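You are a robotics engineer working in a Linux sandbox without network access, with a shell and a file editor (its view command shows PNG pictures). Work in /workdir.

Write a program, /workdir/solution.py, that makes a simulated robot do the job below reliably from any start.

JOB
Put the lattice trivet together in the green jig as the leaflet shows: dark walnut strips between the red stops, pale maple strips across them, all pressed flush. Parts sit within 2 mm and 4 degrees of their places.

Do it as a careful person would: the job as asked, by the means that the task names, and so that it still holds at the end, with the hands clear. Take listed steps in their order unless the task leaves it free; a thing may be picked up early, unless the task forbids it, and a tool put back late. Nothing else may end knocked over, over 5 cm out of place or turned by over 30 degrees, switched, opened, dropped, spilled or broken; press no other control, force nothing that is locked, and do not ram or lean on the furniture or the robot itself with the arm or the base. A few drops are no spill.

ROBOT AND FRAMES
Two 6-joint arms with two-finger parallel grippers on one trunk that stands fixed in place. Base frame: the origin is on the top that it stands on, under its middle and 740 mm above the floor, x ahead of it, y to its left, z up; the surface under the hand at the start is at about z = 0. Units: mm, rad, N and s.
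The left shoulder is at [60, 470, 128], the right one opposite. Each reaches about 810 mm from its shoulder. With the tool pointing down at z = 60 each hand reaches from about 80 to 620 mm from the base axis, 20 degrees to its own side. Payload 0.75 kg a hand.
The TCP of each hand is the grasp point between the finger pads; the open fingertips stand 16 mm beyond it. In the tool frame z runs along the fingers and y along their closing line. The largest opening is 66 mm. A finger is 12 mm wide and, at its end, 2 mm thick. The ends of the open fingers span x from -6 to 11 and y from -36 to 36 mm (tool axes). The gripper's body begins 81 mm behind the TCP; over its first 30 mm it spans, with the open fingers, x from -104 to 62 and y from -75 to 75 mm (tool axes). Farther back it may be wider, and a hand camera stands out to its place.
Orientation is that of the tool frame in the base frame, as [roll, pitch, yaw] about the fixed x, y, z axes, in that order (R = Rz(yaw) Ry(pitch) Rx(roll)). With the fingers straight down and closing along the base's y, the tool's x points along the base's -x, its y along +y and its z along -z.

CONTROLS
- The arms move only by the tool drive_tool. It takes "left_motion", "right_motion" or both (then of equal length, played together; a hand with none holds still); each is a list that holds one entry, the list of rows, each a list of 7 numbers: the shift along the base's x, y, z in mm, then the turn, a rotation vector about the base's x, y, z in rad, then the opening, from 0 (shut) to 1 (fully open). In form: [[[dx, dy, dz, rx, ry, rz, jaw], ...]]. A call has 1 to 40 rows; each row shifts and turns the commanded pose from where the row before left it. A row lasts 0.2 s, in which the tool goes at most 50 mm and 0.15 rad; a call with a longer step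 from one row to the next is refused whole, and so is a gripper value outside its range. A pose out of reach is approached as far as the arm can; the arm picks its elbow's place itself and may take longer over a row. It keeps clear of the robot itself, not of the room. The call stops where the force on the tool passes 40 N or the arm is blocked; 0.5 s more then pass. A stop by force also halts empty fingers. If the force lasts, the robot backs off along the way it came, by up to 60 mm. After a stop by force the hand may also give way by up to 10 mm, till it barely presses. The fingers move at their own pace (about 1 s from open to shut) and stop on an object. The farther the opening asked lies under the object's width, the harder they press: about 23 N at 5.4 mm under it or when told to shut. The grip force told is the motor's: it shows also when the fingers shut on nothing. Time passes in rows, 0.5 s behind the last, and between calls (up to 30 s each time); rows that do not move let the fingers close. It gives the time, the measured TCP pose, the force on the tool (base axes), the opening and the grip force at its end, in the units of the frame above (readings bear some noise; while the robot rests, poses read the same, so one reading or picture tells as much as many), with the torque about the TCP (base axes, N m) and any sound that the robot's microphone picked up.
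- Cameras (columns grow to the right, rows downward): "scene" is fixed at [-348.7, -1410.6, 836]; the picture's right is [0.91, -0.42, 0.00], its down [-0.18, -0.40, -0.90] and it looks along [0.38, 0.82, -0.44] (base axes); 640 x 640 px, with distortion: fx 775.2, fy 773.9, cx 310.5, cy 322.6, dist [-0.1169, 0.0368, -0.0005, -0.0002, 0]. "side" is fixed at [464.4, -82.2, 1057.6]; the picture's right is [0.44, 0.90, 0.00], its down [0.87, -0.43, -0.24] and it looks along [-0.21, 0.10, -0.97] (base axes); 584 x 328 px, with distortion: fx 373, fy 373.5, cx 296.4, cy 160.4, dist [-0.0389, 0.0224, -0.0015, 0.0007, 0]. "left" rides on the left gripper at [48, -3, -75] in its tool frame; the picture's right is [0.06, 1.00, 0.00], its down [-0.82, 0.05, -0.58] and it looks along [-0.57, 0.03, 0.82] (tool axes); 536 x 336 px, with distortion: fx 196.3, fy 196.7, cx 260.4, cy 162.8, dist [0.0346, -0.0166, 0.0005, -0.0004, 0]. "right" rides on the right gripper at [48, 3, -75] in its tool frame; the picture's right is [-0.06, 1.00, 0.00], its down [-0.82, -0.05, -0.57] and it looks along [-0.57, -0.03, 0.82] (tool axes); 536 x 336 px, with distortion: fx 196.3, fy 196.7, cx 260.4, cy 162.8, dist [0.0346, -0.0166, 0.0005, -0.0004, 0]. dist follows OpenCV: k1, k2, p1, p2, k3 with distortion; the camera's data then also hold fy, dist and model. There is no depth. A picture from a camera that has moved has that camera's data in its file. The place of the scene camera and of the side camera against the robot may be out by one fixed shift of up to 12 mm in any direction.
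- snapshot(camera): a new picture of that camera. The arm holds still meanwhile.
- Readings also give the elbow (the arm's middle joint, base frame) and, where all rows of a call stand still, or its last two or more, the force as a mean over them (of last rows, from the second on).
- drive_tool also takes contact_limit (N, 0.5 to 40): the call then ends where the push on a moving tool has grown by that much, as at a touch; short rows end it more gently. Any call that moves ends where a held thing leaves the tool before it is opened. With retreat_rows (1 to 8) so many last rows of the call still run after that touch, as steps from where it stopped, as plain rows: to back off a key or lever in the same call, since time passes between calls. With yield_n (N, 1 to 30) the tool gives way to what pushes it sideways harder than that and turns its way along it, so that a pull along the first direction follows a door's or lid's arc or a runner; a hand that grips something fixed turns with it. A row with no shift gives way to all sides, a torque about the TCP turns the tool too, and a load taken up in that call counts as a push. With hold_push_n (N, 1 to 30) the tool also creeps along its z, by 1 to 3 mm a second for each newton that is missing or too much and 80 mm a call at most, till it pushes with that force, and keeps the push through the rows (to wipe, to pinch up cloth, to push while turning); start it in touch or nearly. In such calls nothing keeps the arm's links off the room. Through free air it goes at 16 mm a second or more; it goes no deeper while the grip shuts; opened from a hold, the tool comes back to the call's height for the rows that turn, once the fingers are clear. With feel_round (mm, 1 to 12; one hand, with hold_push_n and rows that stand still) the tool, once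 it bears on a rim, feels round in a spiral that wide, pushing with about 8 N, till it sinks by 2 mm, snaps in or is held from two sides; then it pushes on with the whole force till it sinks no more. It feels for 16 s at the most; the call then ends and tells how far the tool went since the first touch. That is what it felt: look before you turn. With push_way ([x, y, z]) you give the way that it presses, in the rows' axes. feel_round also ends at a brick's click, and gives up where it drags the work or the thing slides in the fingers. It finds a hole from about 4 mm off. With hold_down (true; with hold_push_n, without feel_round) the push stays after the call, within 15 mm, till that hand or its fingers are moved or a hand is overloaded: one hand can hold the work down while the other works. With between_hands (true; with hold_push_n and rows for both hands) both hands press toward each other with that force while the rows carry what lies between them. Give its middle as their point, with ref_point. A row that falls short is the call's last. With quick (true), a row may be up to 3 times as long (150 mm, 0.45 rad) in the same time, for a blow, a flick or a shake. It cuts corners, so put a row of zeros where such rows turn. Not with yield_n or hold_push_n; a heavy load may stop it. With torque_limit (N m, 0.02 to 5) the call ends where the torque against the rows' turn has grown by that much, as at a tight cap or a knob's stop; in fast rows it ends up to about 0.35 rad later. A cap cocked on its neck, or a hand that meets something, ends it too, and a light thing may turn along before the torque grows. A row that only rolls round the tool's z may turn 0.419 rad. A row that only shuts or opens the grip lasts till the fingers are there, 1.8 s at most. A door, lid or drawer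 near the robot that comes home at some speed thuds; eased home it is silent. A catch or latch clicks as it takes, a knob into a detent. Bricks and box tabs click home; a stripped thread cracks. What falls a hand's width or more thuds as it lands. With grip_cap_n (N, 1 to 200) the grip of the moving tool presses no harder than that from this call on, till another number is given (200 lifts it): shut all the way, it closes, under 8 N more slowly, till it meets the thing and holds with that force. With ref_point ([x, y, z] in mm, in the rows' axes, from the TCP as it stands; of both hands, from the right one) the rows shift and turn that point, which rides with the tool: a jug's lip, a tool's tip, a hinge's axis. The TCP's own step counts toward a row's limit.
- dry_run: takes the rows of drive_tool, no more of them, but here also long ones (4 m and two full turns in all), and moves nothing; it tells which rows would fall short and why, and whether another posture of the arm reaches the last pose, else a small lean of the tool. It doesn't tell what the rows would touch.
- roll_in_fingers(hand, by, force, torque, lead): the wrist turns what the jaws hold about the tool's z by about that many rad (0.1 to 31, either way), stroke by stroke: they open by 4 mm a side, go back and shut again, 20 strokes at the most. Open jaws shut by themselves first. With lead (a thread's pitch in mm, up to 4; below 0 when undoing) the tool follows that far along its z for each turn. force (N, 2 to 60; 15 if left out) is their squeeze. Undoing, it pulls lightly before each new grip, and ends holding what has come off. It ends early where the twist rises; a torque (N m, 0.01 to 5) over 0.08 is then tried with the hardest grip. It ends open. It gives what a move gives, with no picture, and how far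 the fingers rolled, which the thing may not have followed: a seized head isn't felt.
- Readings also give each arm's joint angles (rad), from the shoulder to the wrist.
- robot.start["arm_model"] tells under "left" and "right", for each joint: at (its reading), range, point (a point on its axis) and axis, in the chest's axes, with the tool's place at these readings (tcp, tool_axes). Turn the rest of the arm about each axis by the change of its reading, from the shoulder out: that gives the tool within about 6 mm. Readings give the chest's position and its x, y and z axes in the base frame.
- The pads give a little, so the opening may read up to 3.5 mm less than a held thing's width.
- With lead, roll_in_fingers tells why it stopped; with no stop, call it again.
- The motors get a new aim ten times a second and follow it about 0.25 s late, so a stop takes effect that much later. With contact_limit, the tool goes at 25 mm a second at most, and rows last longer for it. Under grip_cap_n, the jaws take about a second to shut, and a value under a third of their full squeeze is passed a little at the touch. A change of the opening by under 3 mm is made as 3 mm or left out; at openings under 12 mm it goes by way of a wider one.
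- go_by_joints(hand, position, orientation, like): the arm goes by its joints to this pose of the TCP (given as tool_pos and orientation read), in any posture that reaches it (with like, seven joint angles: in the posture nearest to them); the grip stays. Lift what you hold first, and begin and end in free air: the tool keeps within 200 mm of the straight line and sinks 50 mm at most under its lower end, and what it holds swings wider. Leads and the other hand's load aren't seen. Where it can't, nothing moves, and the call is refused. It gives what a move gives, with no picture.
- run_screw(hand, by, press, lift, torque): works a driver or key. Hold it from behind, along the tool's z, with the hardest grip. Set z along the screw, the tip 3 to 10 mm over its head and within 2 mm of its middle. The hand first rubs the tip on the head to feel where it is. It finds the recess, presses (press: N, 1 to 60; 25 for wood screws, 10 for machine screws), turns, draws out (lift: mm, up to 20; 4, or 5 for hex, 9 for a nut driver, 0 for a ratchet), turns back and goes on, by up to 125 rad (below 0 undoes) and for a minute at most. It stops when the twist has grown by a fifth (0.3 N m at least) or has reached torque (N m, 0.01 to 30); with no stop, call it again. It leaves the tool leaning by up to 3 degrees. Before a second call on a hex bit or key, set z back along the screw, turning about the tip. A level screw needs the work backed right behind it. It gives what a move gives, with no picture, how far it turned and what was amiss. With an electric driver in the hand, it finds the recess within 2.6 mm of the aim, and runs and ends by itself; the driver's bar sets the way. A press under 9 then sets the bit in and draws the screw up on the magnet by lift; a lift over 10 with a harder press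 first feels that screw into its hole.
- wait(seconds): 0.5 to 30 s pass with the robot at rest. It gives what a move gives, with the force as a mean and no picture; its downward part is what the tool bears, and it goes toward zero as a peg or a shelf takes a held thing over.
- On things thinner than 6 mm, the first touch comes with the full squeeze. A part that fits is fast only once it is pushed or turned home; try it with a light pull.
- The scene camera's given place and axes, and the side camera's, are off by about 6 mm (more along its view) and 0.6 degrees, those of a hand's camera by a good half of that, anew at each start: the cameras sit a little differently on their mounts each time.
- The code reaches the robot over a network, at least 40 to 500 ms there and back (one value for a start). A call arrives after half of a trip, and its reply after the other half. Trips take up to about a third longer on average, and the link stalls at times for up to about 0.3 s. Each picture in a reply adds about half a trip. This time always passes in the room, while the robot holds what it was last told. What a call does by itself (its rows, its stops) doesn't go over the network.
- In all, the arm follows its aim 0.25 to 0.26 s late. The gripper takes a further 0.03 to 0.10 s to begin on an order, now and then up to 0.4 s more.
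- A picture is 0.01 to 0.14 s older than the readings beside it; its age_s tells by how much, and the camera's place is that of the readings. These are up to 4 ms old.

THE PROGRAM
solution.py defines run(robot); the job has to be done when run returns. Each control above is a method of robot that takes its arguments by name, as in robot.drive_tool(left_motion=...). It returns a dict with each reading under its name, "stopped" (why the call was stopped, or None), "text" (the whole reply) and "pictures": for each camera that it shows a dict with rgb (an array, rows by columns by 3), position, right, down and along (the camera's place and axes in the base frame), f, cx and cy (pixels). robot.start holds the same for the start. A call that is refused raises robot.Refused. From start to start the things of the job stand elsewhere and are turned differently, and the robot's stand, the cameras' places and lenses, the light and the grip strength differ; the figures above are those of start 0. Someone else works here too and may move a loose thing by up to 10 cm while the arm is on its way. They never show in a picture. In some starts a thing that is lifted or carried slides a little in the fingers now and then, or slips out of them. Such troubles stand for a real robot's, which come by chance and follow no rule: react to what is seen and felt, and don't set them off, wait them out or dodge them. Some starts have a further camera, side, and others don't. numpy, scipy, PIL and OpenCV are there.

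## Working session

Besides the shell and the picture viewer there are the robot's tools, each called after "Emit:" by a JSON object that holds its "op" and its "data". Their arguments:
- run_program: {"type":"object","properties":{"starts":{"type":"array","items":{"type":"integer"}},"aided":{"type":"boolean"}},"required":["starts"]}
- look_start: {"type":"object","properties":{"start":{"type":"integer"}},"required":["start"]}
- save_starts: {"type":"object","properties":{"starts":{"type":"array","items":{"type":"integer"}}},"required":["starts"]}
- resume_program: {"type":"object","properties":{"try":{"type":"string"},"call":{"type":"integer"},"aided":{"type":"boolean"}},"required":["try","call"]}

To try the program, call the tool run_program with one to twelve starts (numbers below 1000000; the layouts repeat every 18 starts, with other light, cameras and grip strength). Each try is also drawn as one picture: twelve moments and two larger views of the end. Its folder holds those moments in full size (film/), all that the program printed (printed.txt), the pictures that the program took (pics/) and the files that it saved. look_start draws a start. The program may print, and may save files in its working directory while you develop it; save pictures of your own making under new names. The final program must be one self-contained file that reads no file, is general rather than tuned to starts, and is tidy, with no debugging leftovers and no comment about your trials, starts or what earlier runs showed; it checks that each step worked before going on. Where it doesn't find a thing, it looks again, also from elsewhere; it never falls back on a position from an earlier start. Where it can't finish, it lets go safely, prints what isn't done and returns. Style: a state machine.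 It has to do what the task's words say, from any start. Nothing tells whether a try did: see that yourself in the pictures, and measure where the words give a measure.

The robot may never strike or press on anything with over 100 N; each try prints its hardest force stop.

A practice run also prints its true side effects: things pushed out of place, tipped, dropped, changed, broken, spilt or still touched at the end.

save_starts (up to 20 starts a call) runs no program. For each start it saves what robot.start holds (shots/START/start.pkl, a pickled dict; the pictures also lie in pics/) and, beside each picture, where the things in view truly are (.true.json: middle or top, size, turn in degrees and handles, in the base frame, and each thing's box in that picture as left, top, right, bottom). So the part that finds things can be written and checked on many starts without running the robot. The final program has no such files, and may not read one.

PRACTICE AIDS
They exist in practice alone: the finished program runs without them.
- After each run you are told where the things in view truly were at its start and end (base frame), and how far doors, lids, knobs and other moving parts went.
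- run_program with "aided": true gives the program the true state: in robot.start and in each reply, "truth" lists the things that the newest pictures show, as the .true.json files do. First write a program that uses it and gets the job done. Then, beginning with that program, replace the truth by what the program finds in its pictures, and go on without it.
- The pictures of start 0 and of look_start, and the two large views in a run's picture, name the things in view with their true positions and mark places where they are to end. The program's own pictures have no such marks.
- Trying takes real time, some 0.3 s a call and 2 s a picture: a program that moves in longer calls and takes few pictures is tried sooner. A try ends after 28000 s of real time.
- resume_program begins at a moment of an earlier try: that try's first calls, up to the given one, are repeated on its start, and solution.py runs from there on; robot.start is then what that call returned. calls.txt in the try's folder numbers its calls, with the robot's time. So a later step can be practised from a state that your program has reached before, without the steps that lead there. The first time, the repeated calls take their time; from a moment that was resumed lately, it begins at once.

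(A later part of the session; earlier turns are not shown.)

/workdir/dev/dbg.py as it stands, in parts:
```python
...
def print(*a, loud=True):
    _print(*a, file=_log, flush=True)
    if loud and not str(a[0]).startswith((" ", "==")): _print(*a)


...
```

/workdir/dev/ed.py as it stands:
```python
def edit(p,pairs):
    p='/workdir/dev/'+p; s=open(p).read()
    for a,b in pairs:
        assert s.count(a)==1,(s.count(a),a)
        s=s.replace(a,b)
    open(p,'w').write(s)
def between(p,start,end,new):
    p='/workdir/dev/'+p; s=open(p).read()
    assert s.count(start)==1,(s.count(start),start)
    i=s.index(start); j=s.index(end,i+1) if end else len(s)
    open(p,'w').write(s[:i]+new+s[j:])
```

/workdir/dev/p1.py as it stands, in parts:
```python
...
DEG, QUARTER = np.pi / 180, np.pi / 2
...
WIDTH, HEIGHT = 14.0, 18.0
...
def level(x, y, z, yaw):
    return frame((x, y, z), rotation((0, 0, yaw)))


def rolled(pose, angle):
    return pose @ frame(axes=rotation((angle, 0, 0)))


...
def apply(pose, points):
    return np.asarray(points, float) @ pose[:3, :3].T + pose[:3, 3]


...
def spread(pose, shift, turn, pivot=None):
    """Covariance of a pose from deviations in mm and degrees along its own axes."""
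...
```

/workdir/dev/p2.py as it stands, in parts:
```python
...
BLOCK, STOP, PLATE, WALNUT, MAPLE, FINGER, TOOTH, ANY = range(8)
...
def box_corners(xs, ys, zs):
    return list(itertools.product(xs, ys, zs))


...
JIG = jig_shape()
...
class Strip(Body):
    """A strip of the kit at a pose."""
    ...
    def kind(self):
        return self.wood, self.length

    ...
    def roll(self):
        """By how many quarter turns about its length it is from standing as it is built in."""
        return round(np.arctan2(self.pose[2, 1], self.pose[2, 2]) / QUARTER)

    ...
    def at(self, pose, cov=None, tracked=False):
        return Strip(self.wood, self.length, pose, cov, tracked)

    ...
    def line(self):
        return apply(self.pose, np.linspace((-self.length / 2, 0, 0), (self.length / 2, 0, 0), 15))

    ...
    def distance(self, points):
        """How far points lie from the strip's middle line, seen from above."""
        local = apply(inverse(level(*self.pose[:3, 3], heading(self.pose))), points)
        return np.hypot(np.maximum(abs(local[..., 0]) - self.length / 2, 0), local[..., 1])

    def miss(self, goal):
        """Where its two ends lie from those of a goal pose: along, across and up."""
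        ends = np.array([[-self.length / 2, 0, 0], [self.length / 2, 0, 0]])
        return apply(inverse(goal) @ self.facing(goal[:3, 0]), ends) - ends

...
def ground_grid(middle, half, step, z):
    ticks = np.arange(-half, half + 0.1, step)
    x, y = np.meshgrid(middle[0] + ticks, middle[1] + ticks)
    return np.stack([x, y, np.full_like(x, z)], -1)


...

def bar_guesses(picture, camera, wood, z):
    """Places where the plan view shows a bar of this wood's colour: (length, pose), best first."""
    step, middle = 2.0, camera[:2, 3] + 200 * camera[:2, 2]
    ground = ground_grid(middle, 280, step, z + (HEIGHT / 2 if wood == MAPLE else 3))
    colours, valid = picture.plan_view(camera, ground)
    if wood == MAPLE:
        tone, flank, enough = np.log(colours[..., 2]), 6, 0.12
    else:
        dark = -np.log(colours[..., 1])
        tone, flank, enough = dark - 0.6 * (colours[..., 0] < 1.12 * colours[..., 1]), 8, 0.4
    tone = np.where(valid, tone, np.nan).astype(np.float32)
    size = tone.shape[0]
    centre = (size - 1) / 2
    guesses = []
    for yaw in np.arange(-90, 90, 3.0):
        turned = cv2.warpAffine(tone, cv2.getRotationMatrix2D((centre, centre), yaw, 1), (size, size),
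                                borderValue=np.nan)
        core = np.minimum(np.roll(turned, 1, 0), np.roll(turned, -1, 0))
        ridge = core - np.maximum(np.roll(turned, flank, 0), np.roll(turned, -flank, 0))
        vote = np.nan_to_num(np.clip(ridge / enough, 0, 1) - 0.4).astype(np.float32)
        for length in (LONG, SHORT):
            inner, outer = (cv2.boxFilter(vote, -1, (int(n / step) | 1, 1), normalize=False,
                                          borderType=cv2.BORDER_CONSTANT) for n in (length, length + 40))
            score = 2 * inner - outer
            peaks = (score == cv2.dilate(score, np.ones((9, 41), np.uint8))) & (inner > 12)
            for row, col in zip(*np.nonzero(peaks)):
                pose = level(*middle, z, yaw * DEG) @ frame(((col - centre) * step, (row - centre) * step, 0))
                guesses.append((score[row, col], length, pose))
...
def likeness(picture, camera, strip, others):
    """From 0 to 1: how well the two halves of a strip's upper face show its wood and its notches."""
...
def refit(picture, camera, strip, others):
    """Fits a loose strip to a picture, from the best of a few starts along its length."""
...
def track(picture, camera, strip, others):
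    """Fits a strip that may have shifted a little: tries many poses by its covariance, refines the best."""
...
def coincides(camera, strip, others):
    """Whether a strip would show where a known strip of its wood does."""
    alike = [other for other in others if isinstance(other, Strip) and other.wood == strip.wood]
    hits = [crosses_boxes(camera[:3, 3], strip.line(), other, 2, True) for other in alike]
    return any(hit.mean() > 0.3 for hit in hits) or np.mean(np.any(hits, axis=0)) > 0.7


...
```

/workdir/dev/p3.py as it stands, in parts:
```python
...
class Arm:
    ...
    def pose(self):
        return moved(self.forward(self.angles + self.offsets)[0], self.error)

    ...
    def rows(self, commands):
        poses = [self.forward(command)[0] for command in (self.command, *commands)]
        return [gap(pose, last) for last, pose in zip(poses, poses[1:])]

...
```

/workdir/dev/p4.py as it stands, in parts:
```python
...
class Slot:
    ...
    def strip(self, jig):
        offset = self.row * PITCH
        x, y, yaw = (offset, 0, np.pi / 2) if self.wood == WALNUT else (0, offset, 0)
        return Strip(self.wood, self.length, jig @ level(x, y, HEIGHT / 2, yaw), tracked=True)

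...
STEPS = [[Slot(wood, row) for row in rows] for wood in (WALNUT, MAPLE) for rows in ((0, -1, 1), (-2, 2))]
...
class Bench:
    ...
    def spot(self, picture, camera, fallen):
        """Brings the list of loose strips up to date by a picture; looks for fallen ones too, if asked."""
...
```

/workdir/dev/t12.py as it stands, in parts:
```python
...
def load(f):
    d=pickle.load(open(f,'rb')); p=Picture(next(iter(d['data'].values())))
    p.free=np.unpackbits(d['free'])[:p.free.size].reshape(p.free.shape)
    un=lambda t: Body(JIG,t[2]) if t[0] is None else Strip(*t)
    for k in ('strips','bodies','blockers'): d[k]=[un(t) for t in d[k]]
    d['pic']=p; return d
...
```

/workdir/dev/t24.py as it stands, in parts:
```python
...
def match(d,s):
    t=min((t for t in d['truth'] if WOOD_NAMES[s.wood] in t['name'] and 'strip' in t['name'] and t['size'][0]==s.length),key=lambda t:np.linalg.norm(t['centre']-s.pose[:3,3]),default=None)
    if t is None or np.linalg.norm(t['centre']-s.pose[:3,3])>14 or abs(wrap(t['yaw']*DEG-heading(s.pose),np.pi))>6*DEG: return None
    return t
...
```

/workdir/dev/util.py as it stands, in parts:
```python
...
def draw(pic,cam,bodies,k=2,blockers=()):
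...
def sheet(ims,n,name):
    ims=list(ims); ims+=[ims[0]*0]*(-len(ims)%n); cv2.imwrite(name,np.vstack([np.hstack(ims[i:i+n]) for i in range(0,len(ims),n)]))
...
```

```bash
cd /workdir; grep -v "look \|calib\|hover\|over \|slot3\|check \|dry:" runs/021_start39/log.txt | cut -c1-190 | awk '/SET_ASIDE: stopped/{f=1} f' | head -170
```

```text
SET_ASIDE: stopped in row 16 (right hand): the held thing left the tool; the commanded pose is now the measured one
== RECOVER t=746.9 pic=83
   RECOVER right 0.0 [198.4 -65.2  41.9] [0.7 1.2 2.9]
== SURVEY t=750.5 pic=83
       spot walnut 124.0 [223.3 -46.4  16. ] 84.6 sup 0.8 146 roll 1 like 0.38 [1, 1] truth 208.0 [226.0, -2.0, 7.0] -95.0 tilt 90 [0.0, 14.0]
       spot walnut 208.0 [225.7  -6.3   4.4] 84.6 sup 0.75 229 roll 1 like 0.97 [1, 1] truth 208.0 [226.0, -2.0, 7.0] -95.0 tilt 90 [0.0, 14.0]
== PLAN t=765.8 pic=85
== CHECK t=765.8 pic=85
The long walnut strip in row -1 is not in its place.
== SURVEY t=788.4 pic=89
       spot walnut 124.0 [ 269.7 -111.5   37.2] 68.6 sup 0.76 78 roll 0 like 0.91 [1, 1] truth 124.0 [264.0, -117.0, 21.0] -107.0 tilt 0 [12.0, 30.0]
       spot walnut 124.0 [ 265.  -102.3   35. ] 74.1 sup 0.85 96 roll 0 like 0.79 [1, 1] truth 124.0 [264.0, -117.0, 21.0] -107.0 tilt 0 [12.0, 30.0]
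       spot walnut 124.0 [ 264.2 -125.3   28.7] 70.3 sup 0.92 94 roll 0 like 0.71 [1, 1] truth 124.0 [264.0, -117.0, 21.0] -107.0 tilt 0 [12.0, 30.0]
       spot walnut 124.0 [ 131.6 -183.7    6.8] -89.9 sup 0.99 125 roll 0 like 0.46 [1, 1] truth 124.0 [133.0, -179.0, 9.0] -90.0 tilt 0 [0.0, 18.0]
       spot walnut 124.0 [ 342.2 -265.9   17.3] -18.9 sup 0.64 125 roll 2 like 0.4 [1, 1] truth 208.0 [387.0, -126.0, 23.0] 84.0 tilt 90 [16.0, 31.0]
== PLAN t=1041.2 pic=116
   move right 57.0 None [ 264.2 -125.3   28.7] 70.3 [129.6  -4.7   9. ] 89.8 [-18.    0.   13.5] roll 0
== GRIP t=1051.3 pic=116
       grip walnut 124.0 [ 261.5 -124.    29.2] 72.9 sup 0.89 105 roll 0 like 0.71 [1, 0] truth 124.0 [264.0, -117.0, 21.0] -107.0 tilt 0 [12.0, 30.0]
   grip [ 261.5 -124.    29.2] [ 10.6  31.  -74.3  -2.6   0.3   2.5]
       grip walnut 124.0 [ 262.2 -122.7   23.1] 72.8 sup 0.94 104 roll 0 like 0.97 [1, 0] truth 124.0 [264.0, -117.0, 21.0] -107.0 tilt 0 [12.0, 30.0]
   grip [ 262.2 -122.7   23.1] [  0.1   5.2 -28.8  -5.9   1.9  -0.2]
       grip walnut 124.0 [ 262.3 -122.3   21.2] 72.9 sup 1.0 100 roll 0 like 0.96 [1, 0] truth 124.0 [264.0, -117.0, 21.0] -107.0 tilt 0 [12.0, 30.0]
   grip [ 262.3 -122.3   21.2] [ -1.3   2.7 -25.5   0.1  -0.1   0.1]
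   width 12.9 [-1.8 -2.  -0.1 -0.1  0.  -0.1]
== CARRY t=1063.5 pic=119
== SET_ASIDE t=1068.3 pic=119
== PLAN t=1077.0 pic=119
   move right 57.0 None [ 342.2 -265.9   17.3] -18.9 [ 308.4 -490.1   11.3] -0.2 [-18.    0.   15.5] roll 2
== GRIP t=1077.0 pic=119
       grip walnut 124.0 [ 341.6 -267.6   16.8] -18.9 sup 0.15 123 roll -2 like 0.67 [0, 0] truth 208.0 [387.0, -126.0, 23.0] 84.0 tilt 90 [16.0, 31.0]
The strip no longer lies as it did.
== SURVEY t=1084.2 pic=120
       spot walnut 124.0 [ 131.5 -183.8    6.3] -90.0 sup 1.0 125 roll 0 like 0.5 [1, 1] truth 124.0 [133.0, -179.0, 9.0] -90.0 tilt 0 [0.0, 18.0]
       spot walnut 208.0 [ 478.5 -701.4    8.6] 2.5 sup 0.66 200 roll 2 like 0.87 [1, 1] truth 208.0 [387.0, -126.0, 23.0] 84.0 tilt 90 [16.0, 31.0]
== PLAN t=1266.1 pic=141
== CHECK t=1266.1 pic=141
The short walnut strip in row -2 is not in its place.
== SURVEY t=1303.9 pic=145
== PLAN t=1306.0 pic=146
   move right 7.0 None [225.7  -6.3   4.4] 84.6 [209.5 -64.9  11.3] 89.8 [-60.    0.   15.5] roll 1
== GRIP t=1306.0 pic=146
       grip walnut 208.0 [224.5  -6.9   8.3] 84.7 sup 0.84 208 roll 1 like 0.98 [1, 1] truth 208.0 [226.0, -2.0, 7.0] -95.0 tilt 90 [0.0, 14.0]
   grip [224.5  -6.9   8.3] [ -0.6  18.9 -76.7  -0.4  -0.6   0.2]
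       grip walnut 208.0 [225.   -6.6   6.4] 84.7 sup 0.79 220 roll 1 like 0.97 [1, 1] truth 208.0 [226.0, -2.0, 7.0] -95.0 tilt 90 [0.0, 14.0]
   grip [225.   -6.6   6.4] [ -0.4   1.4 -25.8   0.   -0.1   0.1]
   width 16.7 [0.3 0.8 1.6 0.2 0.1 0.1]
== CARRY t=1321.9 pic=148
== SET_ASIDE t=1325.9 pic=148
   tip [3.6 1.4 3.8] F [ 1.6 -5.7  7.1]
   tip [5.5 0.9 3.4] F [4.2 2.2 7. ]
   tip [-1.2  2.5  1.1] F [ 0.4  1.8 -3.6]
A fallen strip has been tipped over.
== SURVEY t=1344.6 pic=148
       spot walnut 208.0 [205.4 -61.1  13. ] -90.3 sup 0.63 223 roll 1 like 0.9 [1, 1] truth 208.0 [204.0, -57.0, 9.0] -90.0 tilt 0 [0.0, 18.0]
== PLAN t=1346.3 pic=149
   move left 7.0 None [205.4 -61.1  13. ] -90.3 [169.6  -4.8  11.3] -90.2 [-60.    0.   15.5] roll 1
== GRIP t=1355.2 pic=149
       grip walnut 208.0 [204.8 -61.4  15.6] -90.0 sup 0.59 207 roll 1 like 0.91 [1, 0] truth 208.0 [204.0, -57.0, 9.0] -90.0 tilt 0 [0.0, 18.0]
The strip no longer lies as it did.
== SURVEY t=1360.5 pic=150
       spot walnut 208.0 [206.4 -62.3   3.7] -90.2 sup 0.89 196 roll 0 like 0.46 [1, 1] truth 208.0 [204.0, -57.0, 9.0] -90.0 tilt 0 [0.0, 18.0]
== PLAN t=1369.8 pic=151
   move right 0.0 long walnut strip in row +0 [206.4 -62.3   3.7] 89.8 [ 369.3 -125.3   21. ] 89.8 [-60.    0.   13.5] roll 0
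== GRIP t=1369.8 pic=151
       grip walnut 208.0 [205.6 -61.    4.5] 89.7 sup 0.75 188 roll 0 like 0.2 [1, 1] truth 208.0 [204.0, -57.0, 9.0] -90.0 tilt 0 [0.0, 18.0]
The strip no longer lies as it did.
== SURVEY t=1382.5 pic=152
       spot walnut 208.0 [206.4 -61.6   3.8] -90.1 sup 0.91 196 roll 0 like 0.38 [1, 1] truth 208.0 [204.0, -57.0, 9.0] -90.0 tilt 0 [0.0, 18.0]
== PLAN t=1396.0 pic=154
   move right 6.0 long walnut strip in row +0 [206.4 -61.6   3.8] 89.9 [ 369.3 -125.3   21. ] 89.8 [-60.    0.   13.5] roll 0
== GRIP t=1396.0 pic=154
       grip walnut 208.0 [205.5 -68.2   5. ] 89.8 sup 0.72 191 roll 0 like 0.55 [0, 1] truth 208.0 [204.0, -57.0, 9.0] -90.0 tilt 0 [0.0, 18.0]
   grip [205.5 -68.2   5. ] [  0.6  17.1 -77.7   0.1  -0.8  -0.3]
       grip walnut 208.0 [202.5 -62.3   8. ] 90.0 sup 0.9 198 roll 0 like 0.77 [1, 1] truth 208.0 [204.0, -57.0, 9.0] -90.0 tilt 0 [0.0, 18.0]
   grip [202.5 -62.3   8. ] [ -4.6   5.9 -22.    0.2   0.1  -0.2]
       grip walnut 208.0 [202.4 -62.4   8.4] 89.9 sup 0.91 198 roll 0 like 0.75 [1, 1] truth 208.0 [204.0, -57.0, 9.0] -90.0 tilt 0 [0.0, 18.0]
   grip [202.4 -62.4   8.4] [ -2.1   0.9 -24.4   0.2   0.2  -0.3]
   width 12.9 [ 1.4 -0.4 -0.6 -0.2  0.1  0.1]
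== CARRY t=1414.4 pic=157
CARRY: stopped in row 8 (right hand): the held thing left the tool; the commanded pose is now the measured one
== RECOVER t=1417.1 pic=157
   RECOVER right 0.0 [ 201.2 -122.2   82.3] [ 0.7  0.1 -0.4]
== SURVEY t=1419.9 pic=157
       spot walnut 208.0 [206.7 -69.5   9.3] -91.3 sup 0.86 194 roll 0 like 0.35 [1, 1] truth 208.0 [205.0, -66.0, 9.0] -91.0 tilt 0 [0.0, 18.0]
== PLAN t=1422.3 pic=158
== CHECK t=1422.3 pic=158
== PLAN t=1428.7 pic=159
   move right 0.0 long walnut strip in row +0 [206.7 -69.5   9.3] 88.7 [ 369.3 -125.3   21. ] 89.8 [-60.    0.   13.5] roll 0
== GRIP t=1428.7 pic=159
       grip walnut 208.0 [205.1 -57.3   6.1] 89.2 sup 0.84 187 roll 0 like 0.32 [1, 1] truth 208.0 [205.0, -66.0, 9.0] -91.0 tilt 0 [0.0, 18.0]
   grip [205.1 -57.3   6.1] [ -0.6  30.7 -84.7  -0.4   0.2   0.1]
       grip walnut 208.0 [203.6 -59.7   5.3] 89.1 sup 0.84 198 roll 0 like 0.6 [1, 1] truth 208.0 [205.0, -66.0, 9.0] -91.0 tilt 0 [0.0, 18.0]
   grip [203.6 -59.7   5.3] [ -4.6  -5.4 -26.5   1.1   0.   -0.1]
       grip walnut 208.0 [204.  -58.8   3. ] 88.9 sup 0.89 198 roll 0 like 0.5 [1, 1] truth 208.0 [205.0, -66.0, 9.0] -91.0 tilt 0 [0.0, 18.0]
   grip [204.  -58.8   3. ] [ -1.   -1.3 -26.6   2.8  -0.2  -0.1]
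   width 13.3 [-1.6 -0.5 -1.2  0.  -0.1 -0.2]
== CARRY t=1439.5 pic=162
== SEAT t=1444.7 pic=162
       held walnut 208.0 [ 370.5 -116.7   34.1] 90.5 sup 0.8 177 roll 0 like 0.0 [1, 1] truth 208.0 [372.0, -126.0, 42.0] -89.0 tilt 0 [32.0, 51.0]
   inhand [-2.5  0.9  2.6 -0.4 -0.6 -0.5]
   level 0 [ 0.6 -1.   9.6  0.6 -1.2 10.3] F [-3.7 -3.8 21.5]
   pushed [ 0.9 -1.4  9.7  0.9 -0.8 10.4] F [-1.5 -0.7 10.1]
       held walnut 208.0 [ 372.2 -125.1   31.4] 89.9 sup 0.85 161 roll 0 like 0.0 [0, 1] truth 208.0 [373.0, -135.0, 39.0] -90.0 tilt 2 [29.0, 49.0]
   inhand [ 0.  -0.4 -0.1 -0.   0.   0.3]
   down 3 [ 0.2 -2.9 10.   0.2 -2.8 10.8] F [-1.5 -0.7 10.1]
       held walnut 208.0 [ 370.2 -117.7   35.5] 89.7 sup 0.79 178 roll 0 like 0.0 [1, 1] truth 208.0 [371.0, -127.0, 44.0] -90.0 tilt 1 [33.0, 54.0]
   inhand [-0.  -0.2  0.1  0.1 -0.1 -0. ]
   level 0 [-0.1  0.1  9.4 -0.1  0.1 10.2] F [-3.1 -4.2 21.4]
   pushed [ 0.3 -0.3  9.6  0.3 -0.3 10.3] F [ 1.6  0.7 12.6]
       held walnut 208.0 [ 370.9 -125.7   31.3] 89.9 sup 0.74 161 roll 0 like 0.0 [0, 1] truth 208.0 [372.0, -135.0, 39.0] -90.0 tilt 1 [29.0, 49.0]
   inhand [ 0.1 -0.1 -0.1 -0.   0.1  0.1]
   down 3 [-0.4 -1.7  9.9 -0.4 -1.4 10.7] F [ 1.6  0.7 12.6]
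       held walnut 208.0 [ 370.2 -119.8   34. ] 89.8 sup 0.82 176 roll 0 like 0.0 [1, 1] truth 208.0 [371.0, -129.0, 42.0] -90.0 tilt 1 [32.0, 52.0]
   inhand [-0.1 -0.   0.1 -0.  -0.1  0.1]
   level 0 [ 0.3 -0.6  9.4  0.3 -1.2  9.9] F [-2.5 -0.8 18.2]
   pushed [ 0.7 -0.8  9.5  0.6 -1.  10. ] F [-1.5 -1.2 10. ]
       held walnut 208.0 [ 371.4 -125.5   31.2] 89.9 sup 0.86 161 roll 0 like 0.0 [0, 1] truth 208.0 [373.0, -135.0, 39.0] -90.0 tilt 2 [29.0, 49.0]
   inhand [ 0.1 -0.1 -0.2 -0.   0.   0.1]
   down 3 [-0.2 -2.1  9.9 -0.2 -2.  10.6] F [-1.5 -1.2 10. ]
       held walnut 208.0 [ 370.6 -119.6   35.9] 89.8 sup 0.76 179 roll 0 like 0.0 [1, 1] truth 208.0 [372.0, -129.0, 44.0] -90.0 tilt 1 [33.0, 54.0]
   inhand [-0.  -0.1 -0.1 -0.  -0.  -0.1]
   level 0 [ 1.1 -0.9  9.4  1.1 -0.8 10.8] F [-2.8 -2.3 20.3]
   pushed [ 1.4 -1.   9.6  1.4 -1.  11. ] F [-0.2 -1.  10.2]
       held walnut 208.0 [ 371.5 -124.8   31.3] 90.0 sup 0.81 162 roll 0 like 0.0 [0, 1] truth 208.0 [373.0, -134.0, 39.0] -90.0 tilt 2 [29.0, 49.0]
   inhand [ 0.1 -0.   0.2  0.   0.2  0.1]
   down 3 [ 0.5 -2.3  9.9  0.5 -2.  10.6] F [-0.2 -1.  10.2]
       held walnut 208.0 [ 369.1 -118.6   36. ] 89.8 sup 0.87 179 roll 0 like 0.0 [1, 1] truth 208.0 [370.0, -128.0, 44.0] -90.0 tilt 1 [34.0, 54.0]
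   inhand [-0.1 -0.   0.  -0.4 -0.1  0.1]
   level 0 [ 1.2 -0.3  8.8  1.2 -0.3 10.6] F [-4.6 -3.8 19.3]
   pushed [ 1.5 -0.5  8.9  1.5 -0.1 10.7] F [ 0.6  0.9 14.1]
       held walnut 208.0 [ 370.9 -124.8   31. ] 90.0 sup 0.74 162 roll 0 like 0.0 [0, 1] truth 208.0 [372.0, -134.0, 39.0] -90.0 tilt 2 [29.0, 49.0]
   inhand [ 0.  -0.   0.3 -0.   0.2  0. ]
   down 3 [ 0.5 -1.9  9.6  0.5 -1.2 10.4] F [ 0.6  0.9 14.1]
       held walnut 208.0 [ 369.6 -120.1   33.7] 89.9 sup 0.85 176 roll 0 like 0.0 [1, 1] truth 208.0 [371.0, -130.0, 42.0] -90.0 tilt 1 [31.0, 53.0]
   inhand [-0.2  0.1  0.1  0.1 -0.   0.1]
   level 0 [ 0.8 -1.1  8.7  0.8 -1.4 10. ] F [-2.  -1.4 18.8]
   pushed [ 1.1 -1.1  8.9  1.1 -1.5 10.1] F [ 0.5  0.2 10.7]
       held walnut 208.0 [ 371.4 -125.2   31. ] 89.9 sup 0.83 161 roll 0 like 0.0 [0, 1] truth 208.0 [373.0, -135.0, 39.0] -90.0 tilt 2 [29.0, 49.0]
   inhand [ 0.1  0.   0.1 -0.   0.1  0. ]
   down 3 [ 0.1 -2.2  9.5  0.1 -2.1 10.6] F [ 0.5  0.2 10.7]
   move right 7.0 None [ 370.4 -124.7   31.2] 89.8 [ 169.3 -124.8    9. ] 89.8 [-62.4   0.   17.9] roll 0
The long walnut strip in row +0 does not go in.
== CARRY t=1510.4 pic=174
== SET_ASIDE t=1515.7 pic=174
== PLAN t=1524.2 pic=174
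== CHECK t=1524.2 pic=174
== PLAN t=1528.0 pic=175
   move right 0.0 long walnut strip in row +0 [ 169.3 -124.8    9. ] 89.8 [ 369.3 -125.3   21. ] 89.8 [-60.    0.   13.5] roll 0
== GRIP t=1528.0 pic=175
       grip walnut 208.0 [ 169.2 -141.8    8.6] 88.5 sup 0.97 198 roll 0 like 0.82 [1, 1] truth 208.0 [170.0, -137.0, 9.0] -91.0 tilt 0 [0.0, 18.0]
   grip [ 169.2 -141.8    8.6] [ -3.7   2.4 -78.6  -1.    0.6  -1.4]
       grip walnut 208.0 [ 169.9 -141.2    6.6] 88.4 sup 0.97 198 roll 0 like 0.76 [1, 1] truth 208.0 [170.0, -137.0, 9.0] -91.0 tilt 0 [0.0, 18.0]
   grip [ 169.9 -141.2    6.6] [  0.6   0.4 -26.    0.6   0.2  -0.2]
   width 12.9 [ 0.2  0.8  0.9  0.2 -0.2 -0.5]
== CARRY t=1537.3 pic=177
== SEAT t=1542.7 pic=177
       held walnut 208.0 [ 370.5 -119.7   38.9] 89.5 sup 0.82 175 roll 0 like 0.0 [1, 1] truth 208.0 [372.0, -114.0, 39.0] -90.0 tilt 0 [30.0, 49.0]
   inhand [-0.9 -0.2  0.8  0.2 -0.1  0.3]
SEAT: something is in the way
== RECOVER t=1547.1 pic=178
   RECOVER right 12.9 [ 372.8 -187.9   51.4] [-1.3 -3.6 13.3]
   move right 7.0 None [ 373.5 -126.4   69.5] 89.9 [ 169.3 -124.8    9. ] 89.8 [-60.8  -0.2  13.5] roll 0
The strip is put aside.
== CARRY t=1549.3 pic=178
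== SET_ASIDE t=1555.0 pic=178
== PLAN t=1563.6 pic=178
== CHECK t=1563.6 pic=178
== PLAN t=1567.3 pic=179
   move right 0.0 long walnut strip in row +0 [ 169.3 -124.8    9. ] 89.8 [ 369.3 -125.3   21. ] 89.8 [-60.    0.   13.5] roll 0
```

```bash
cd /workdir; cat > dev/sh.py <<'EOF'
import sys,glob,cv2,numpy as np
run=glob.glob(f'/workdir/runs/{sys.argv[1]}*')[0]
ims=[]
for n in sys.argv[2].split(','):
    num=''.join(c for c in n if c.isdigit()); tag=n[len(num):]
    fs=sorted(glob.glob(f'{run}/v{int(num):03d}{tag}*.jpg'))
    if fs: ims.append(cv2.resize(cv2.imread(fs[-1]),None,fx=0.75,fy=0.75,interpolation=cv2.INTER_AREA))
c=2
while len(ims)%c: ims.append(np.zeros_like(ims[0]))
cv2.imwrite('/workdir/tmp/a.png',np.vstack([np.hstack(ims[i:i+c]) for i in range(0,len(ims),c)]))
EOF
python dev/sh.py 021_start39 151,160,162,163
```

```text
(no output)
```

View /workdir/tmp/a.png

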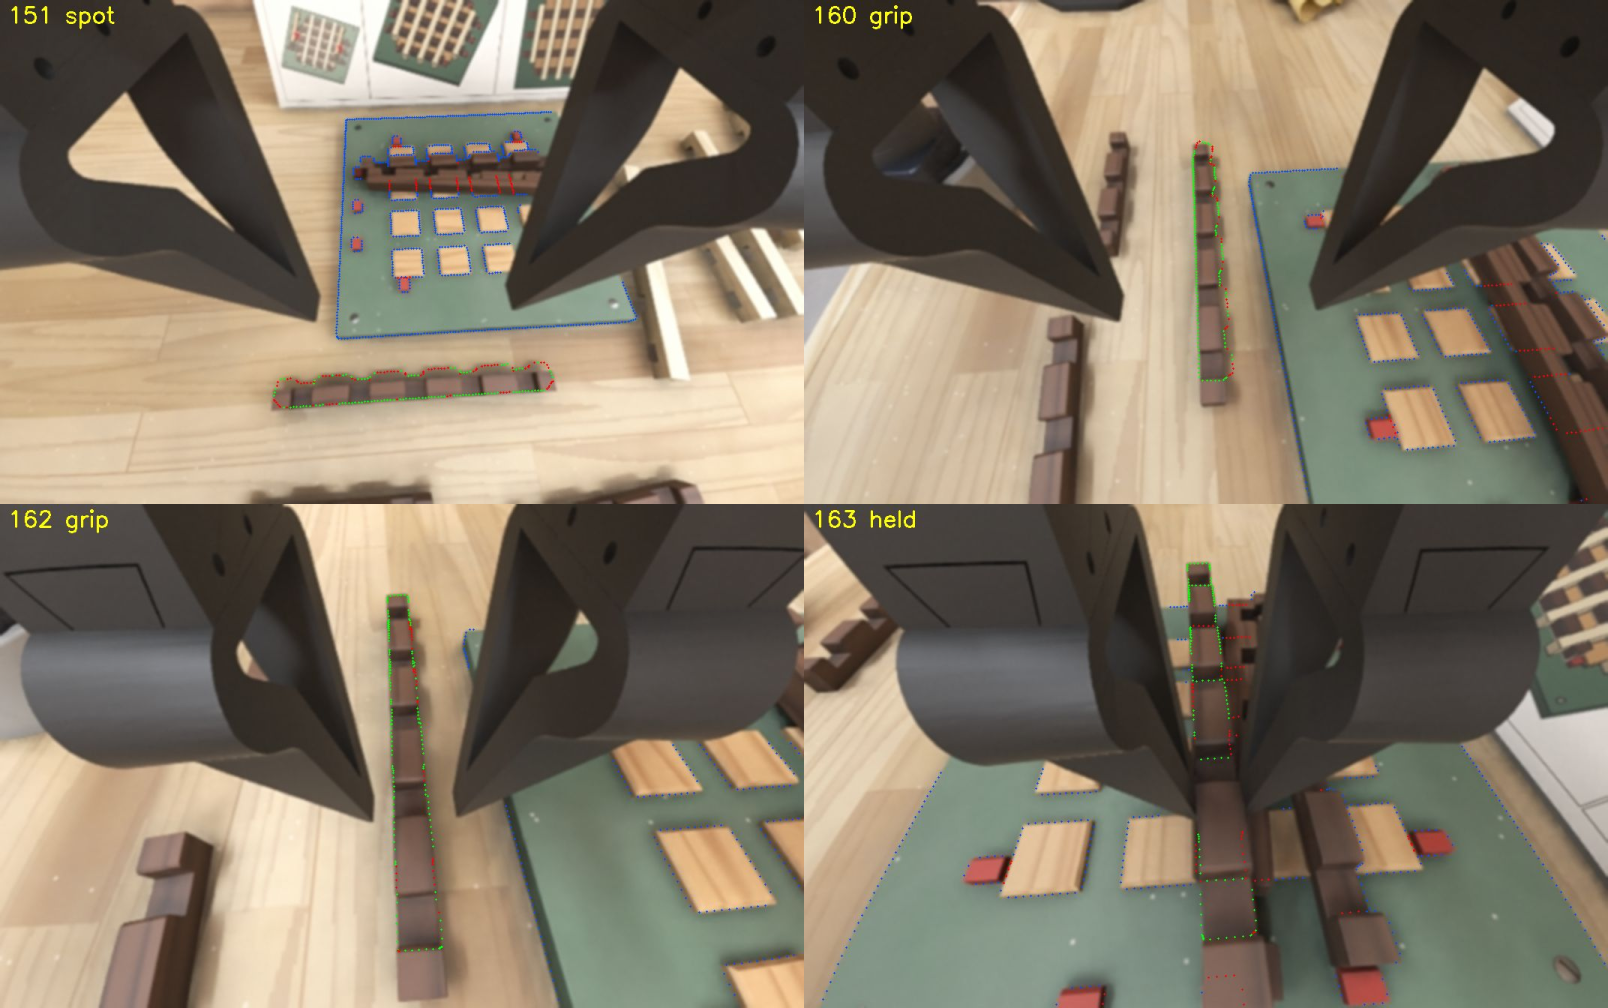

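```bash
cd /workdir; python dev/sh.py 021_start39 58spot,59spot,60spot,61spot,122spot,146spot
```

```text
(no output)
```

View /workdir/tmp/a.png

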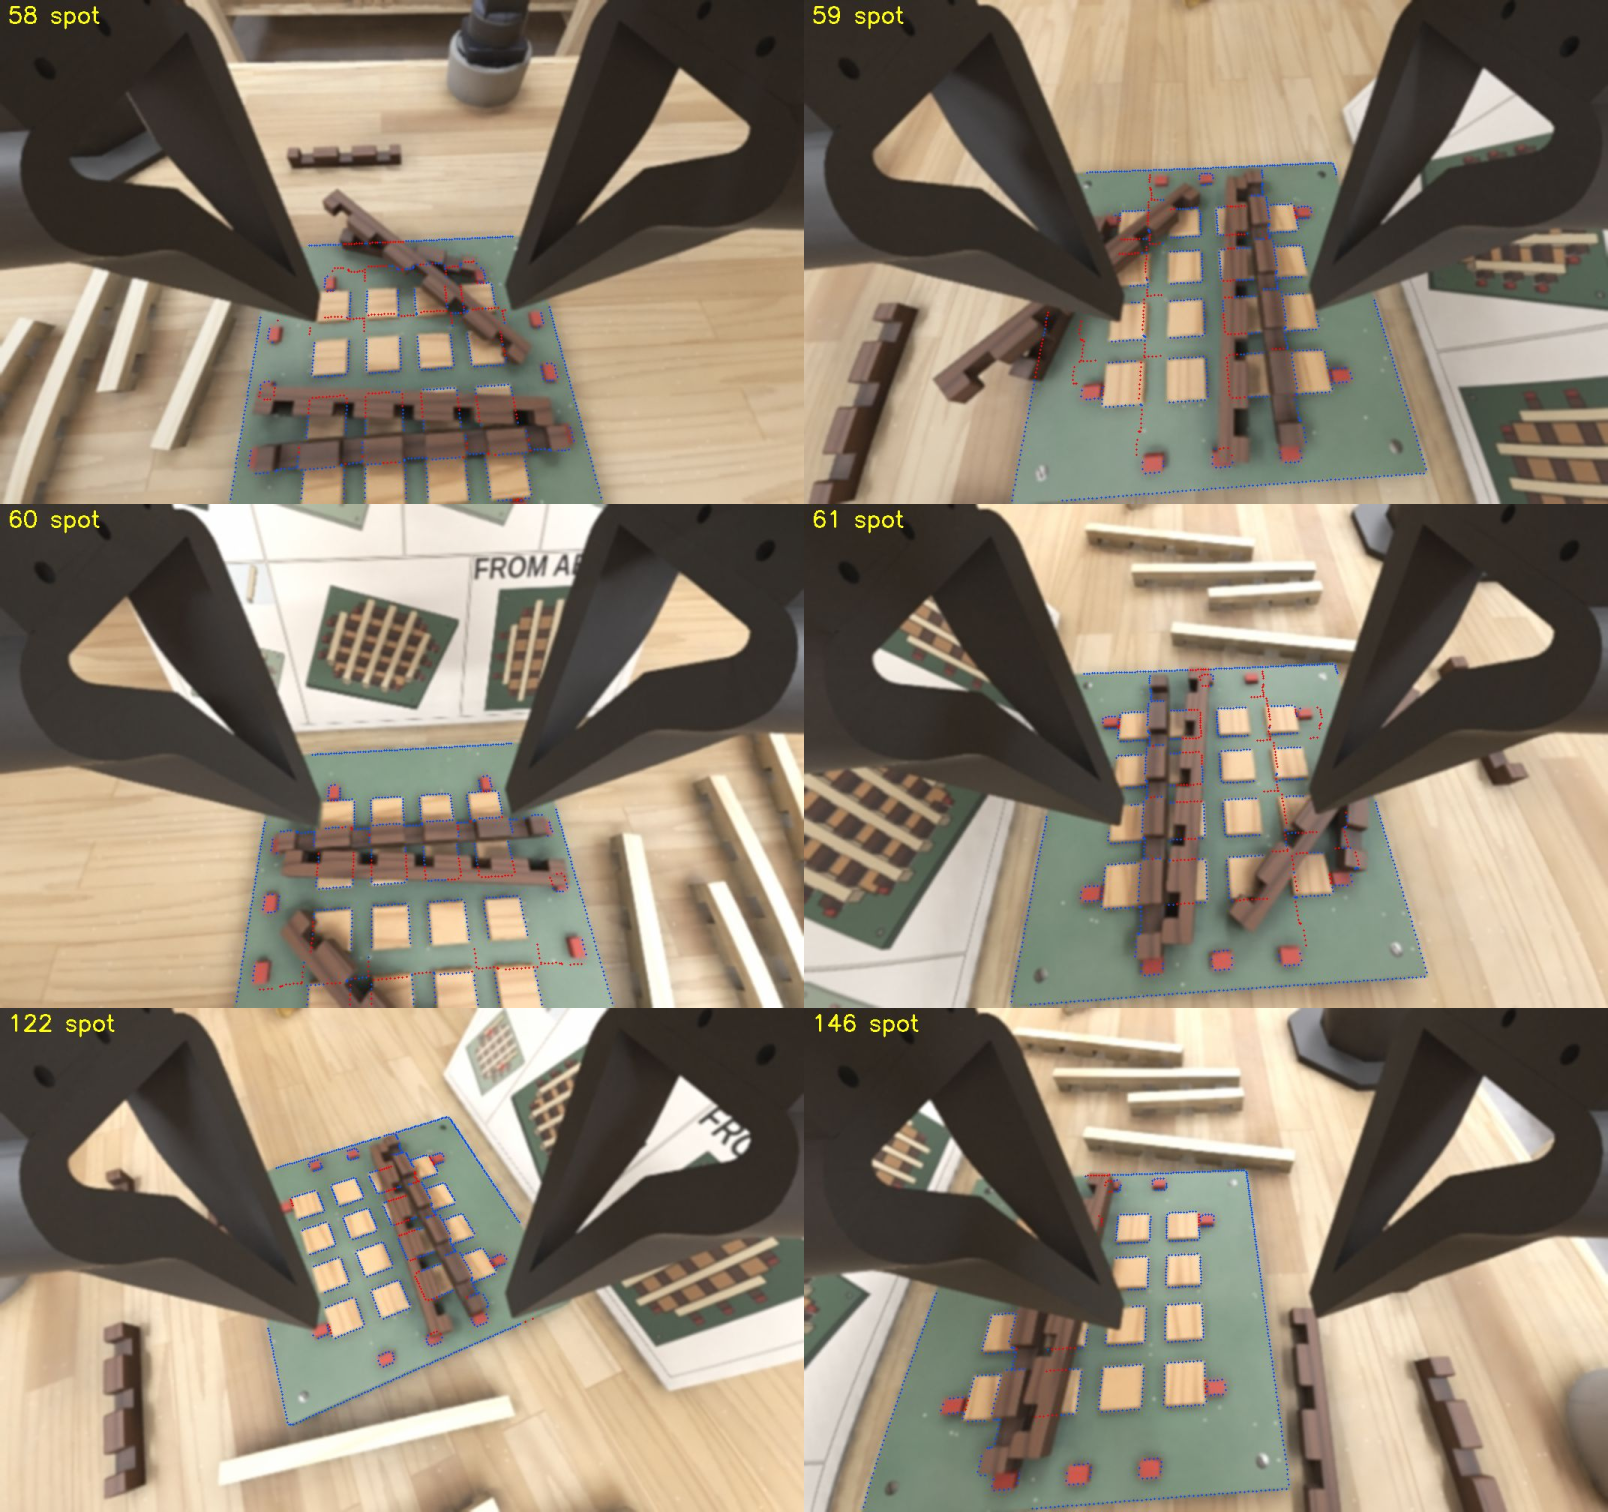

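```bash
cd /workdir; cat > dev/t30.py <<'EOF'
__name__='x'; exec(open('/workdir/dev/t24.py').read())
def truths(d,off):
    out=[]
    for t in d['truth']:
        if 'strip' in t['name']:
            s=Strip(WALNUT if 'walnut' in t['name'] else MAPLE,t['size'][0],level(*(np.array(t['centre'])+off),t['yaw']*DEG)); s.tilt=t['tilt']; out.append(s)
    return out
def others_of(d): return [b if b.shape is JIG else b.at(b.pose,None,True) for b in d['bodies']]
if sys.argv[1:]==['a']:
  ims=[]
  for n in (58,59,60,61,122):
    d=load(f'/workdir/runs/021_start39/d{n:03d}spot.pkl'); P,C=d['pic'],d['camera']
    T=[s for s in truths(d,(-1.7,-5.3,0)) if abs(s.pose[0,3]-385)<5][0]
    O=[b for b in others_of(d) if b.shape is JIG or abs(b.pose[0,3]-411)<3]
    G=bar_guesses(P,C,WALNUT,24)
    print(n,[(i,l,round(T.distance(Strip(WALNUT,l,p).line()).max())) for i,(l,p) in enumerate(G) if T.distance(Strip(WALNUT,l,p).line()).max()<15][:4], 'coinc',coincides(C,T,O))
    for q in range(4):
        g=refit(P,C,T.at(rolled(T.pose,q*QUARTER),spread(T.pose,(6,5,3.5),(4,2.5,3))),O)
        print('   ',q,round(g.support,2),g.shown,round(g.likeness,2),g.ends,g.pose[:3,3]-T.pose[:3,3])
        if q==1 : ims.append(draw(P,C,[g],2,O)[100:,250:850])
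  sheet(ims[:3],3,'/workdir/tmp/a.png')
EOF
python dev/t30.py a
```

```text
58 [(246, 124.0, 13), (296, 124.0, 13), (325, 208.0, 13), (332, 124.0, 8)] coinc False
    0 0.55 174 0.01 (True, True) [-1.06  0.51 -4.17]
    1 0.58 197 0.99 (True, True) [ 0.63 -1.54 -1.79]
    2 0.65 191 0.0 (True, True) [ 0.04  3.38 -4.64]
    3 0.59 194 0.0 (True, True) [ 0.51  0.97 -0.75]
59 [] coinc False
    0 0.7 139 0.02 (True, True) [ 0.24 -0.09  0.88]
    1 0.66 202 0.97 (False, True) [ 1.18 13.35  1.48]
    2 0.74 163 0.0 (True, True) [-0.66  1.44  4.29]
    3 0.63 206 0.0 (True, True) [0.21 0.73 1.95]
60 [(179, 124.0, 13), (181, 124.0, 14)] coinc False
    0 0.67 126 0.03 (True, True) [ 0.34 -3.32 -1.99]
    1 0.61 174 0.99 (True, True) [ 0.15 -3.57  0.57]
    2 0.63 131 0.0 (True, True) [-1.17  1.03 -4.59]
    3 0.46 181 0.0 (True, True) [-0.37  1.24 -0.19]
61 [(251, 124.0, 14), (252, 124.0, 12), (253, 124.0, 10), (254, 124.0, 8)] coinc False
    0 0.84 163 0.05 (True, True) [ 0.05 -1.02  2.63]
    1 0.65 201 0.99 (True, True) [ 0.03 -0.94  4.08]
    2 0.68 161 0.0 (True, True) [-1.31 -0.95  0.84]
    3 0.57 211 0.0 (True, True) [-0.03 -0.02  0.55]
122 [] coinc False
    0 0.76 150 0.03 (True, True) [-0.95 -3.99  3.01]
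    1 0.65 160 0.98 (True, True) [ 0.55  0.26 -1.08]
    2 0.67 159 0.0 (True, True) [-2.35 -4.34  3.94]
    3 0.55 184 0.0 (True, True) [-0.77 -0.75  3.03]
```

View /workdir/tmp/a.png

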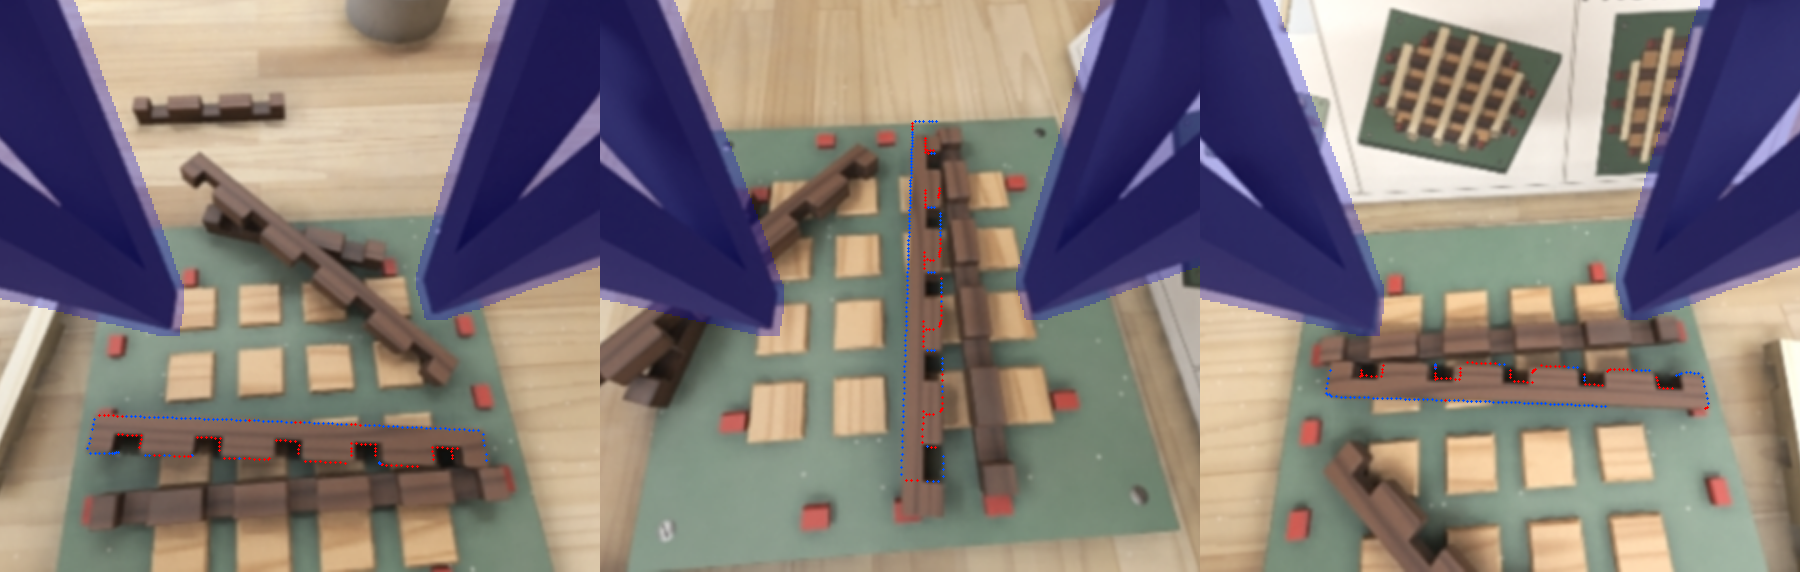

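```bash
cd /workdir; cp -r dev/p[1-5].py dev/dbg.py /tmp/ 2>/dev/null; mkdir -p dev/old21; cp dev/p[1-5].py dev/dbg.py dev/old21/; python - <<'EOF'
exec(open('/workdir/dev/ed.py').read())
edit('p2.py',[('''def bar_guesses(picture, camera, wood, z):
    """Places where the plan view shows a bar of this wood's colour: (length, pose), best first."""
    step, middle = 2.0, camera[:2, 3] + 200 * camera[:2, 2]
    ground = ground_grid(middle, 280, step, z + (HEIGHT / 2 if wood == MAPLE else 3))
''','''def bar_guesses(picture, camera, wood, z, others):
    """Places where the plan view shows a further bar of this wood's colour: (length, pose), best first."""
    step, eye, middle = 2.0, camera[:3, 3], camera[:2, 3] + 200 * camera[:2, 2]
    ground = ground_grid(middle, 280, step, z + (HEIGHT / 2 if wood == MAPLE else 3))
'''),('''    tone = np.where(valid, tone, np.nan).astype(np.float32)
    size = tone.shape[0]
''','''    # Where a known strip of that wood shows, there is neither a further bar nor anything to mar one's flank.
    known = np.zeros(valid.shape, np.uint8)
    for other in others:
        if other.shape.kind[0] == wood:
            rays = apply(other.pose, box_corners(*np.outer((other.length + 2, WIDTH + 2, HEIGHT + 2), (-0.5, 0.5)))) - eye
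            cells = (eye + rays * (ground[0, 0, 2] - eye[2]) / rays[:, 2:] - ground[0, 0])[:, :2] / step
            cv2.fillConvexPoly(known, cv2.convexHull(np.rint(cells).astype(np.int32)), 1)
    tone = np.where(valid, tone, np.nan)
    tone = np.dstack([np.where(known, np.nan, tone), np.where(known, -9, tone)]).astype(np.float32)
    size = tone.shape[0]
'''),('''        turned = cv2.warpAffine(tone, cv2.getRotationMatrix2D((centre, centre), yaw, 1), (size, size),
                                borderValue=np.nan)
        core = np.minimum(np.roll(turned, 1, 0), np.roll(turned, -1, 0))
        ridge = core - np.maximum(np.roll(turned, flank, 0), np.roll(turned, -flank, 0))
''','''        core, sides = cv2.split(cv2.warpAffine(tone, cv2.getRotationMatrix2D((centre, centre), yaw, 1), (size, size),
                                               borderValue=(np.nan, np.nan)))
        ridge = (np.minimum(np.roll(core, 1, 0), np.roll(core, -1, 0))
                 - np.maximum(np.roll(sides, flank, 0), np.roll(sides, -flank, 0)))
'''),("bar_guesses(picture, camera, wood, z):\n            guess","bar_guesses(picture, camera, wood, z, [*others, *found]):\n            guess")])
EOF
sed -i 's/bar_guesses(P,C,WALNUT,24)/bar_guesses(P,C,WALNUT,24,O)/' dev/t30.py; python dev/t30.py a | grep coinc
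cat > dev/t31.py <<'EOF'
__name__='x'; exec(open('/workdir/dev/t30.py').read())
# collect pictures with fallen or stray strips
cases=[]
for run in sorted(glob.glob('/workdir/runs/01[5-9]*')+glob.glob('/workdir/runs/02*')):
    fs=sorted(glob.glob(run+'/d*slot*.pkl'))[:6]; offs=[]
    for f in fs:
        d=load(f); t=match(d,d['strips'][0]) if d['truth'] else None
        if t: offs.append(d['strips'][0].pose[:3,3]-t['centre'])
    if not offs: continue
    off=np.median(offs,0)*[1,1,0]; last=None; k=0
    for f in sorted(glob.glob(run+'/d*spot.pkl')):
        d=pickle.load(open(f,'rb')); n=int(f.split('/d')[-1][:3])
        if n<16: continue
        jig=[b for b in d['bodies'] if b[0] is None][0][2]
        T=truths(d,off); slots=[sl.strip(jig) for st in STEPS for sl in st]
        seated=[sl for sl in slots if any(t.kind==sl.kind and t.tilt<3 and abs(t.miss(sl.pose)).max()<3.5 for t in T)]
        stray=[t for t in T if not any(t.kind==sl.kind and t.tilt<3 and abs(t.miss(sl.pose)).max()<3.5 for sl in slots) and (t.tilt>3 or t.pose[2,3]>12)]
        if not stray: continue
        key=tuple(sorted(tuple(t.pose[:3,3].round(-1)) for t in stray))
        k=k+1 if key==last else 0; last=key
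        if k<7: cases.append((f,off))
print(len(cases)); import collections; print(collections.Counter(f.split('/')[3] for f,_ in cases))
pickle.dump(cases,open('/workdir/dev/fallen_cases.pkl','wb'))
EOF
python dev/t31.py
```

```text
58 [(0, 208.0, 7), (1, 208.0, 1), (6, 208.0, 9), (7, 124.0, 8)] coinc False
59 [(0, 208.0, 10), (1, 208.0, 2), (8, 124.0, 8), (9, 208.0, 9)] coinc False
60 [(0, 208.0, 7), (1, 208.0, 1), (3, 208.0, 9), (4, 124.0, 7)] coinc False
61 [(0, 208.0, 6), (1, 208.0, 6), (2, 208.0, 7), (3, 208.0, 7)] coinc False
122 [(0, 208.0, 8), (1, 208.0, 1), (2, 208.0, 14), (4, 124.0, 7)] coinc False
51
Counter({'021_start39': 26, '015_start20': 17, '015_start39': 7, '021_start23': 1})
```

```bash
cd /workdir; cat > dev/t32.py <<'EOF'
__name__='x'; exec(open('/workdir/dev/t30.py').read())
def scene(f,off):
    d=load(f); jig=[b for b in d['bodies'] if b.shape is JIG][0]
    T=truths(d,off); slots=[sl.strip(jig.pose) for st in STEPS for sl in st]
    fits=lambda t,sl:t.kind==sl.kind and t.tilt<3 and abs(t.miss(sl.pose)).max()<3.5
    O=[jig]+[sl for sl in slots if any(fits(t,sl) for t in T)]
    T=[t for t in T if not any(fits(t,sl) for sl in slots)]
    return d,O,T
def err(s,T):
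    best=(99,99,None)
    for t in T:
        if t.kind==s.kind:
            m=s.miss(t.pose); e=max(abs(m[:,:2]).max(),abs(m[:,2].mean()))
            if e<best[0]: best=(e,round(t.tilt/90)!=abs(s.roll),t)
    return best
def one(c):
    f,off=c; d,O,T=scene(f,off); P,C=d['pic'],d['camera']; rows=[]
    for wood in {t.wood for t in T if t.tilt>3 or t.pose[2,3]>12}:
      for z in (9,24,39):
        tried=[]
        for length,pose in bar_guesses(P,C,wood,z,O):
            g=Strip(wood,length,pose)
            if any(o.length==length and o.distance(g.line()).max()<14 for o in tried): continue
            tried.append(g)
            if len(tried)>10: break
            for q in range(4):
                a=refit(P,C,g.at(rolled(pose,q*QUARTER),spread(pose,(6,5,4),(4,3,3))),O)
                if a.support<0.3: break
                if a.support<0.45 or a.likeness<0.3: continue
                b=track(P,C,a.at(a.pose,spread(a.pose,(7,1.5,3),(3,2,1))),O); b.likeness=likeness(P,C,b,O)
                rows.append(dict(f=f,z=z,rank=len(tried),a=(a.kind,a.pose,a.support,a.shown,a.likeness,a.ends),b=(b.kind,b.pose,b.support,b.shown,b.likeness,b.ends),ea=err(a,T)[:2],eb=err(b,T)[:2],off=off))
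    return rows
if sys.argv[1:]==['b']:
    __name__='__main__'
    import multiprocessing as mp
    one.__module__='__main__'; sys.modules['__main__'].one=one
    with mp.Pool(2) as p: R=sum(p.map(one,pickle.load(open('/workdir/dev/fallen_cases.pkl','rb')),1),[])
    pickle.dump(R,open('/workdir/tmp/R.pkl','wb')); print(len(R))
EOF
export OMP_NUM_THREADS=1 OPENBLAS_NUM_THREADS=1; time python dev/t32.py b
```

```text
1878
real	6m13.676s
user	11m50.116s
sys	0m24.179s
```

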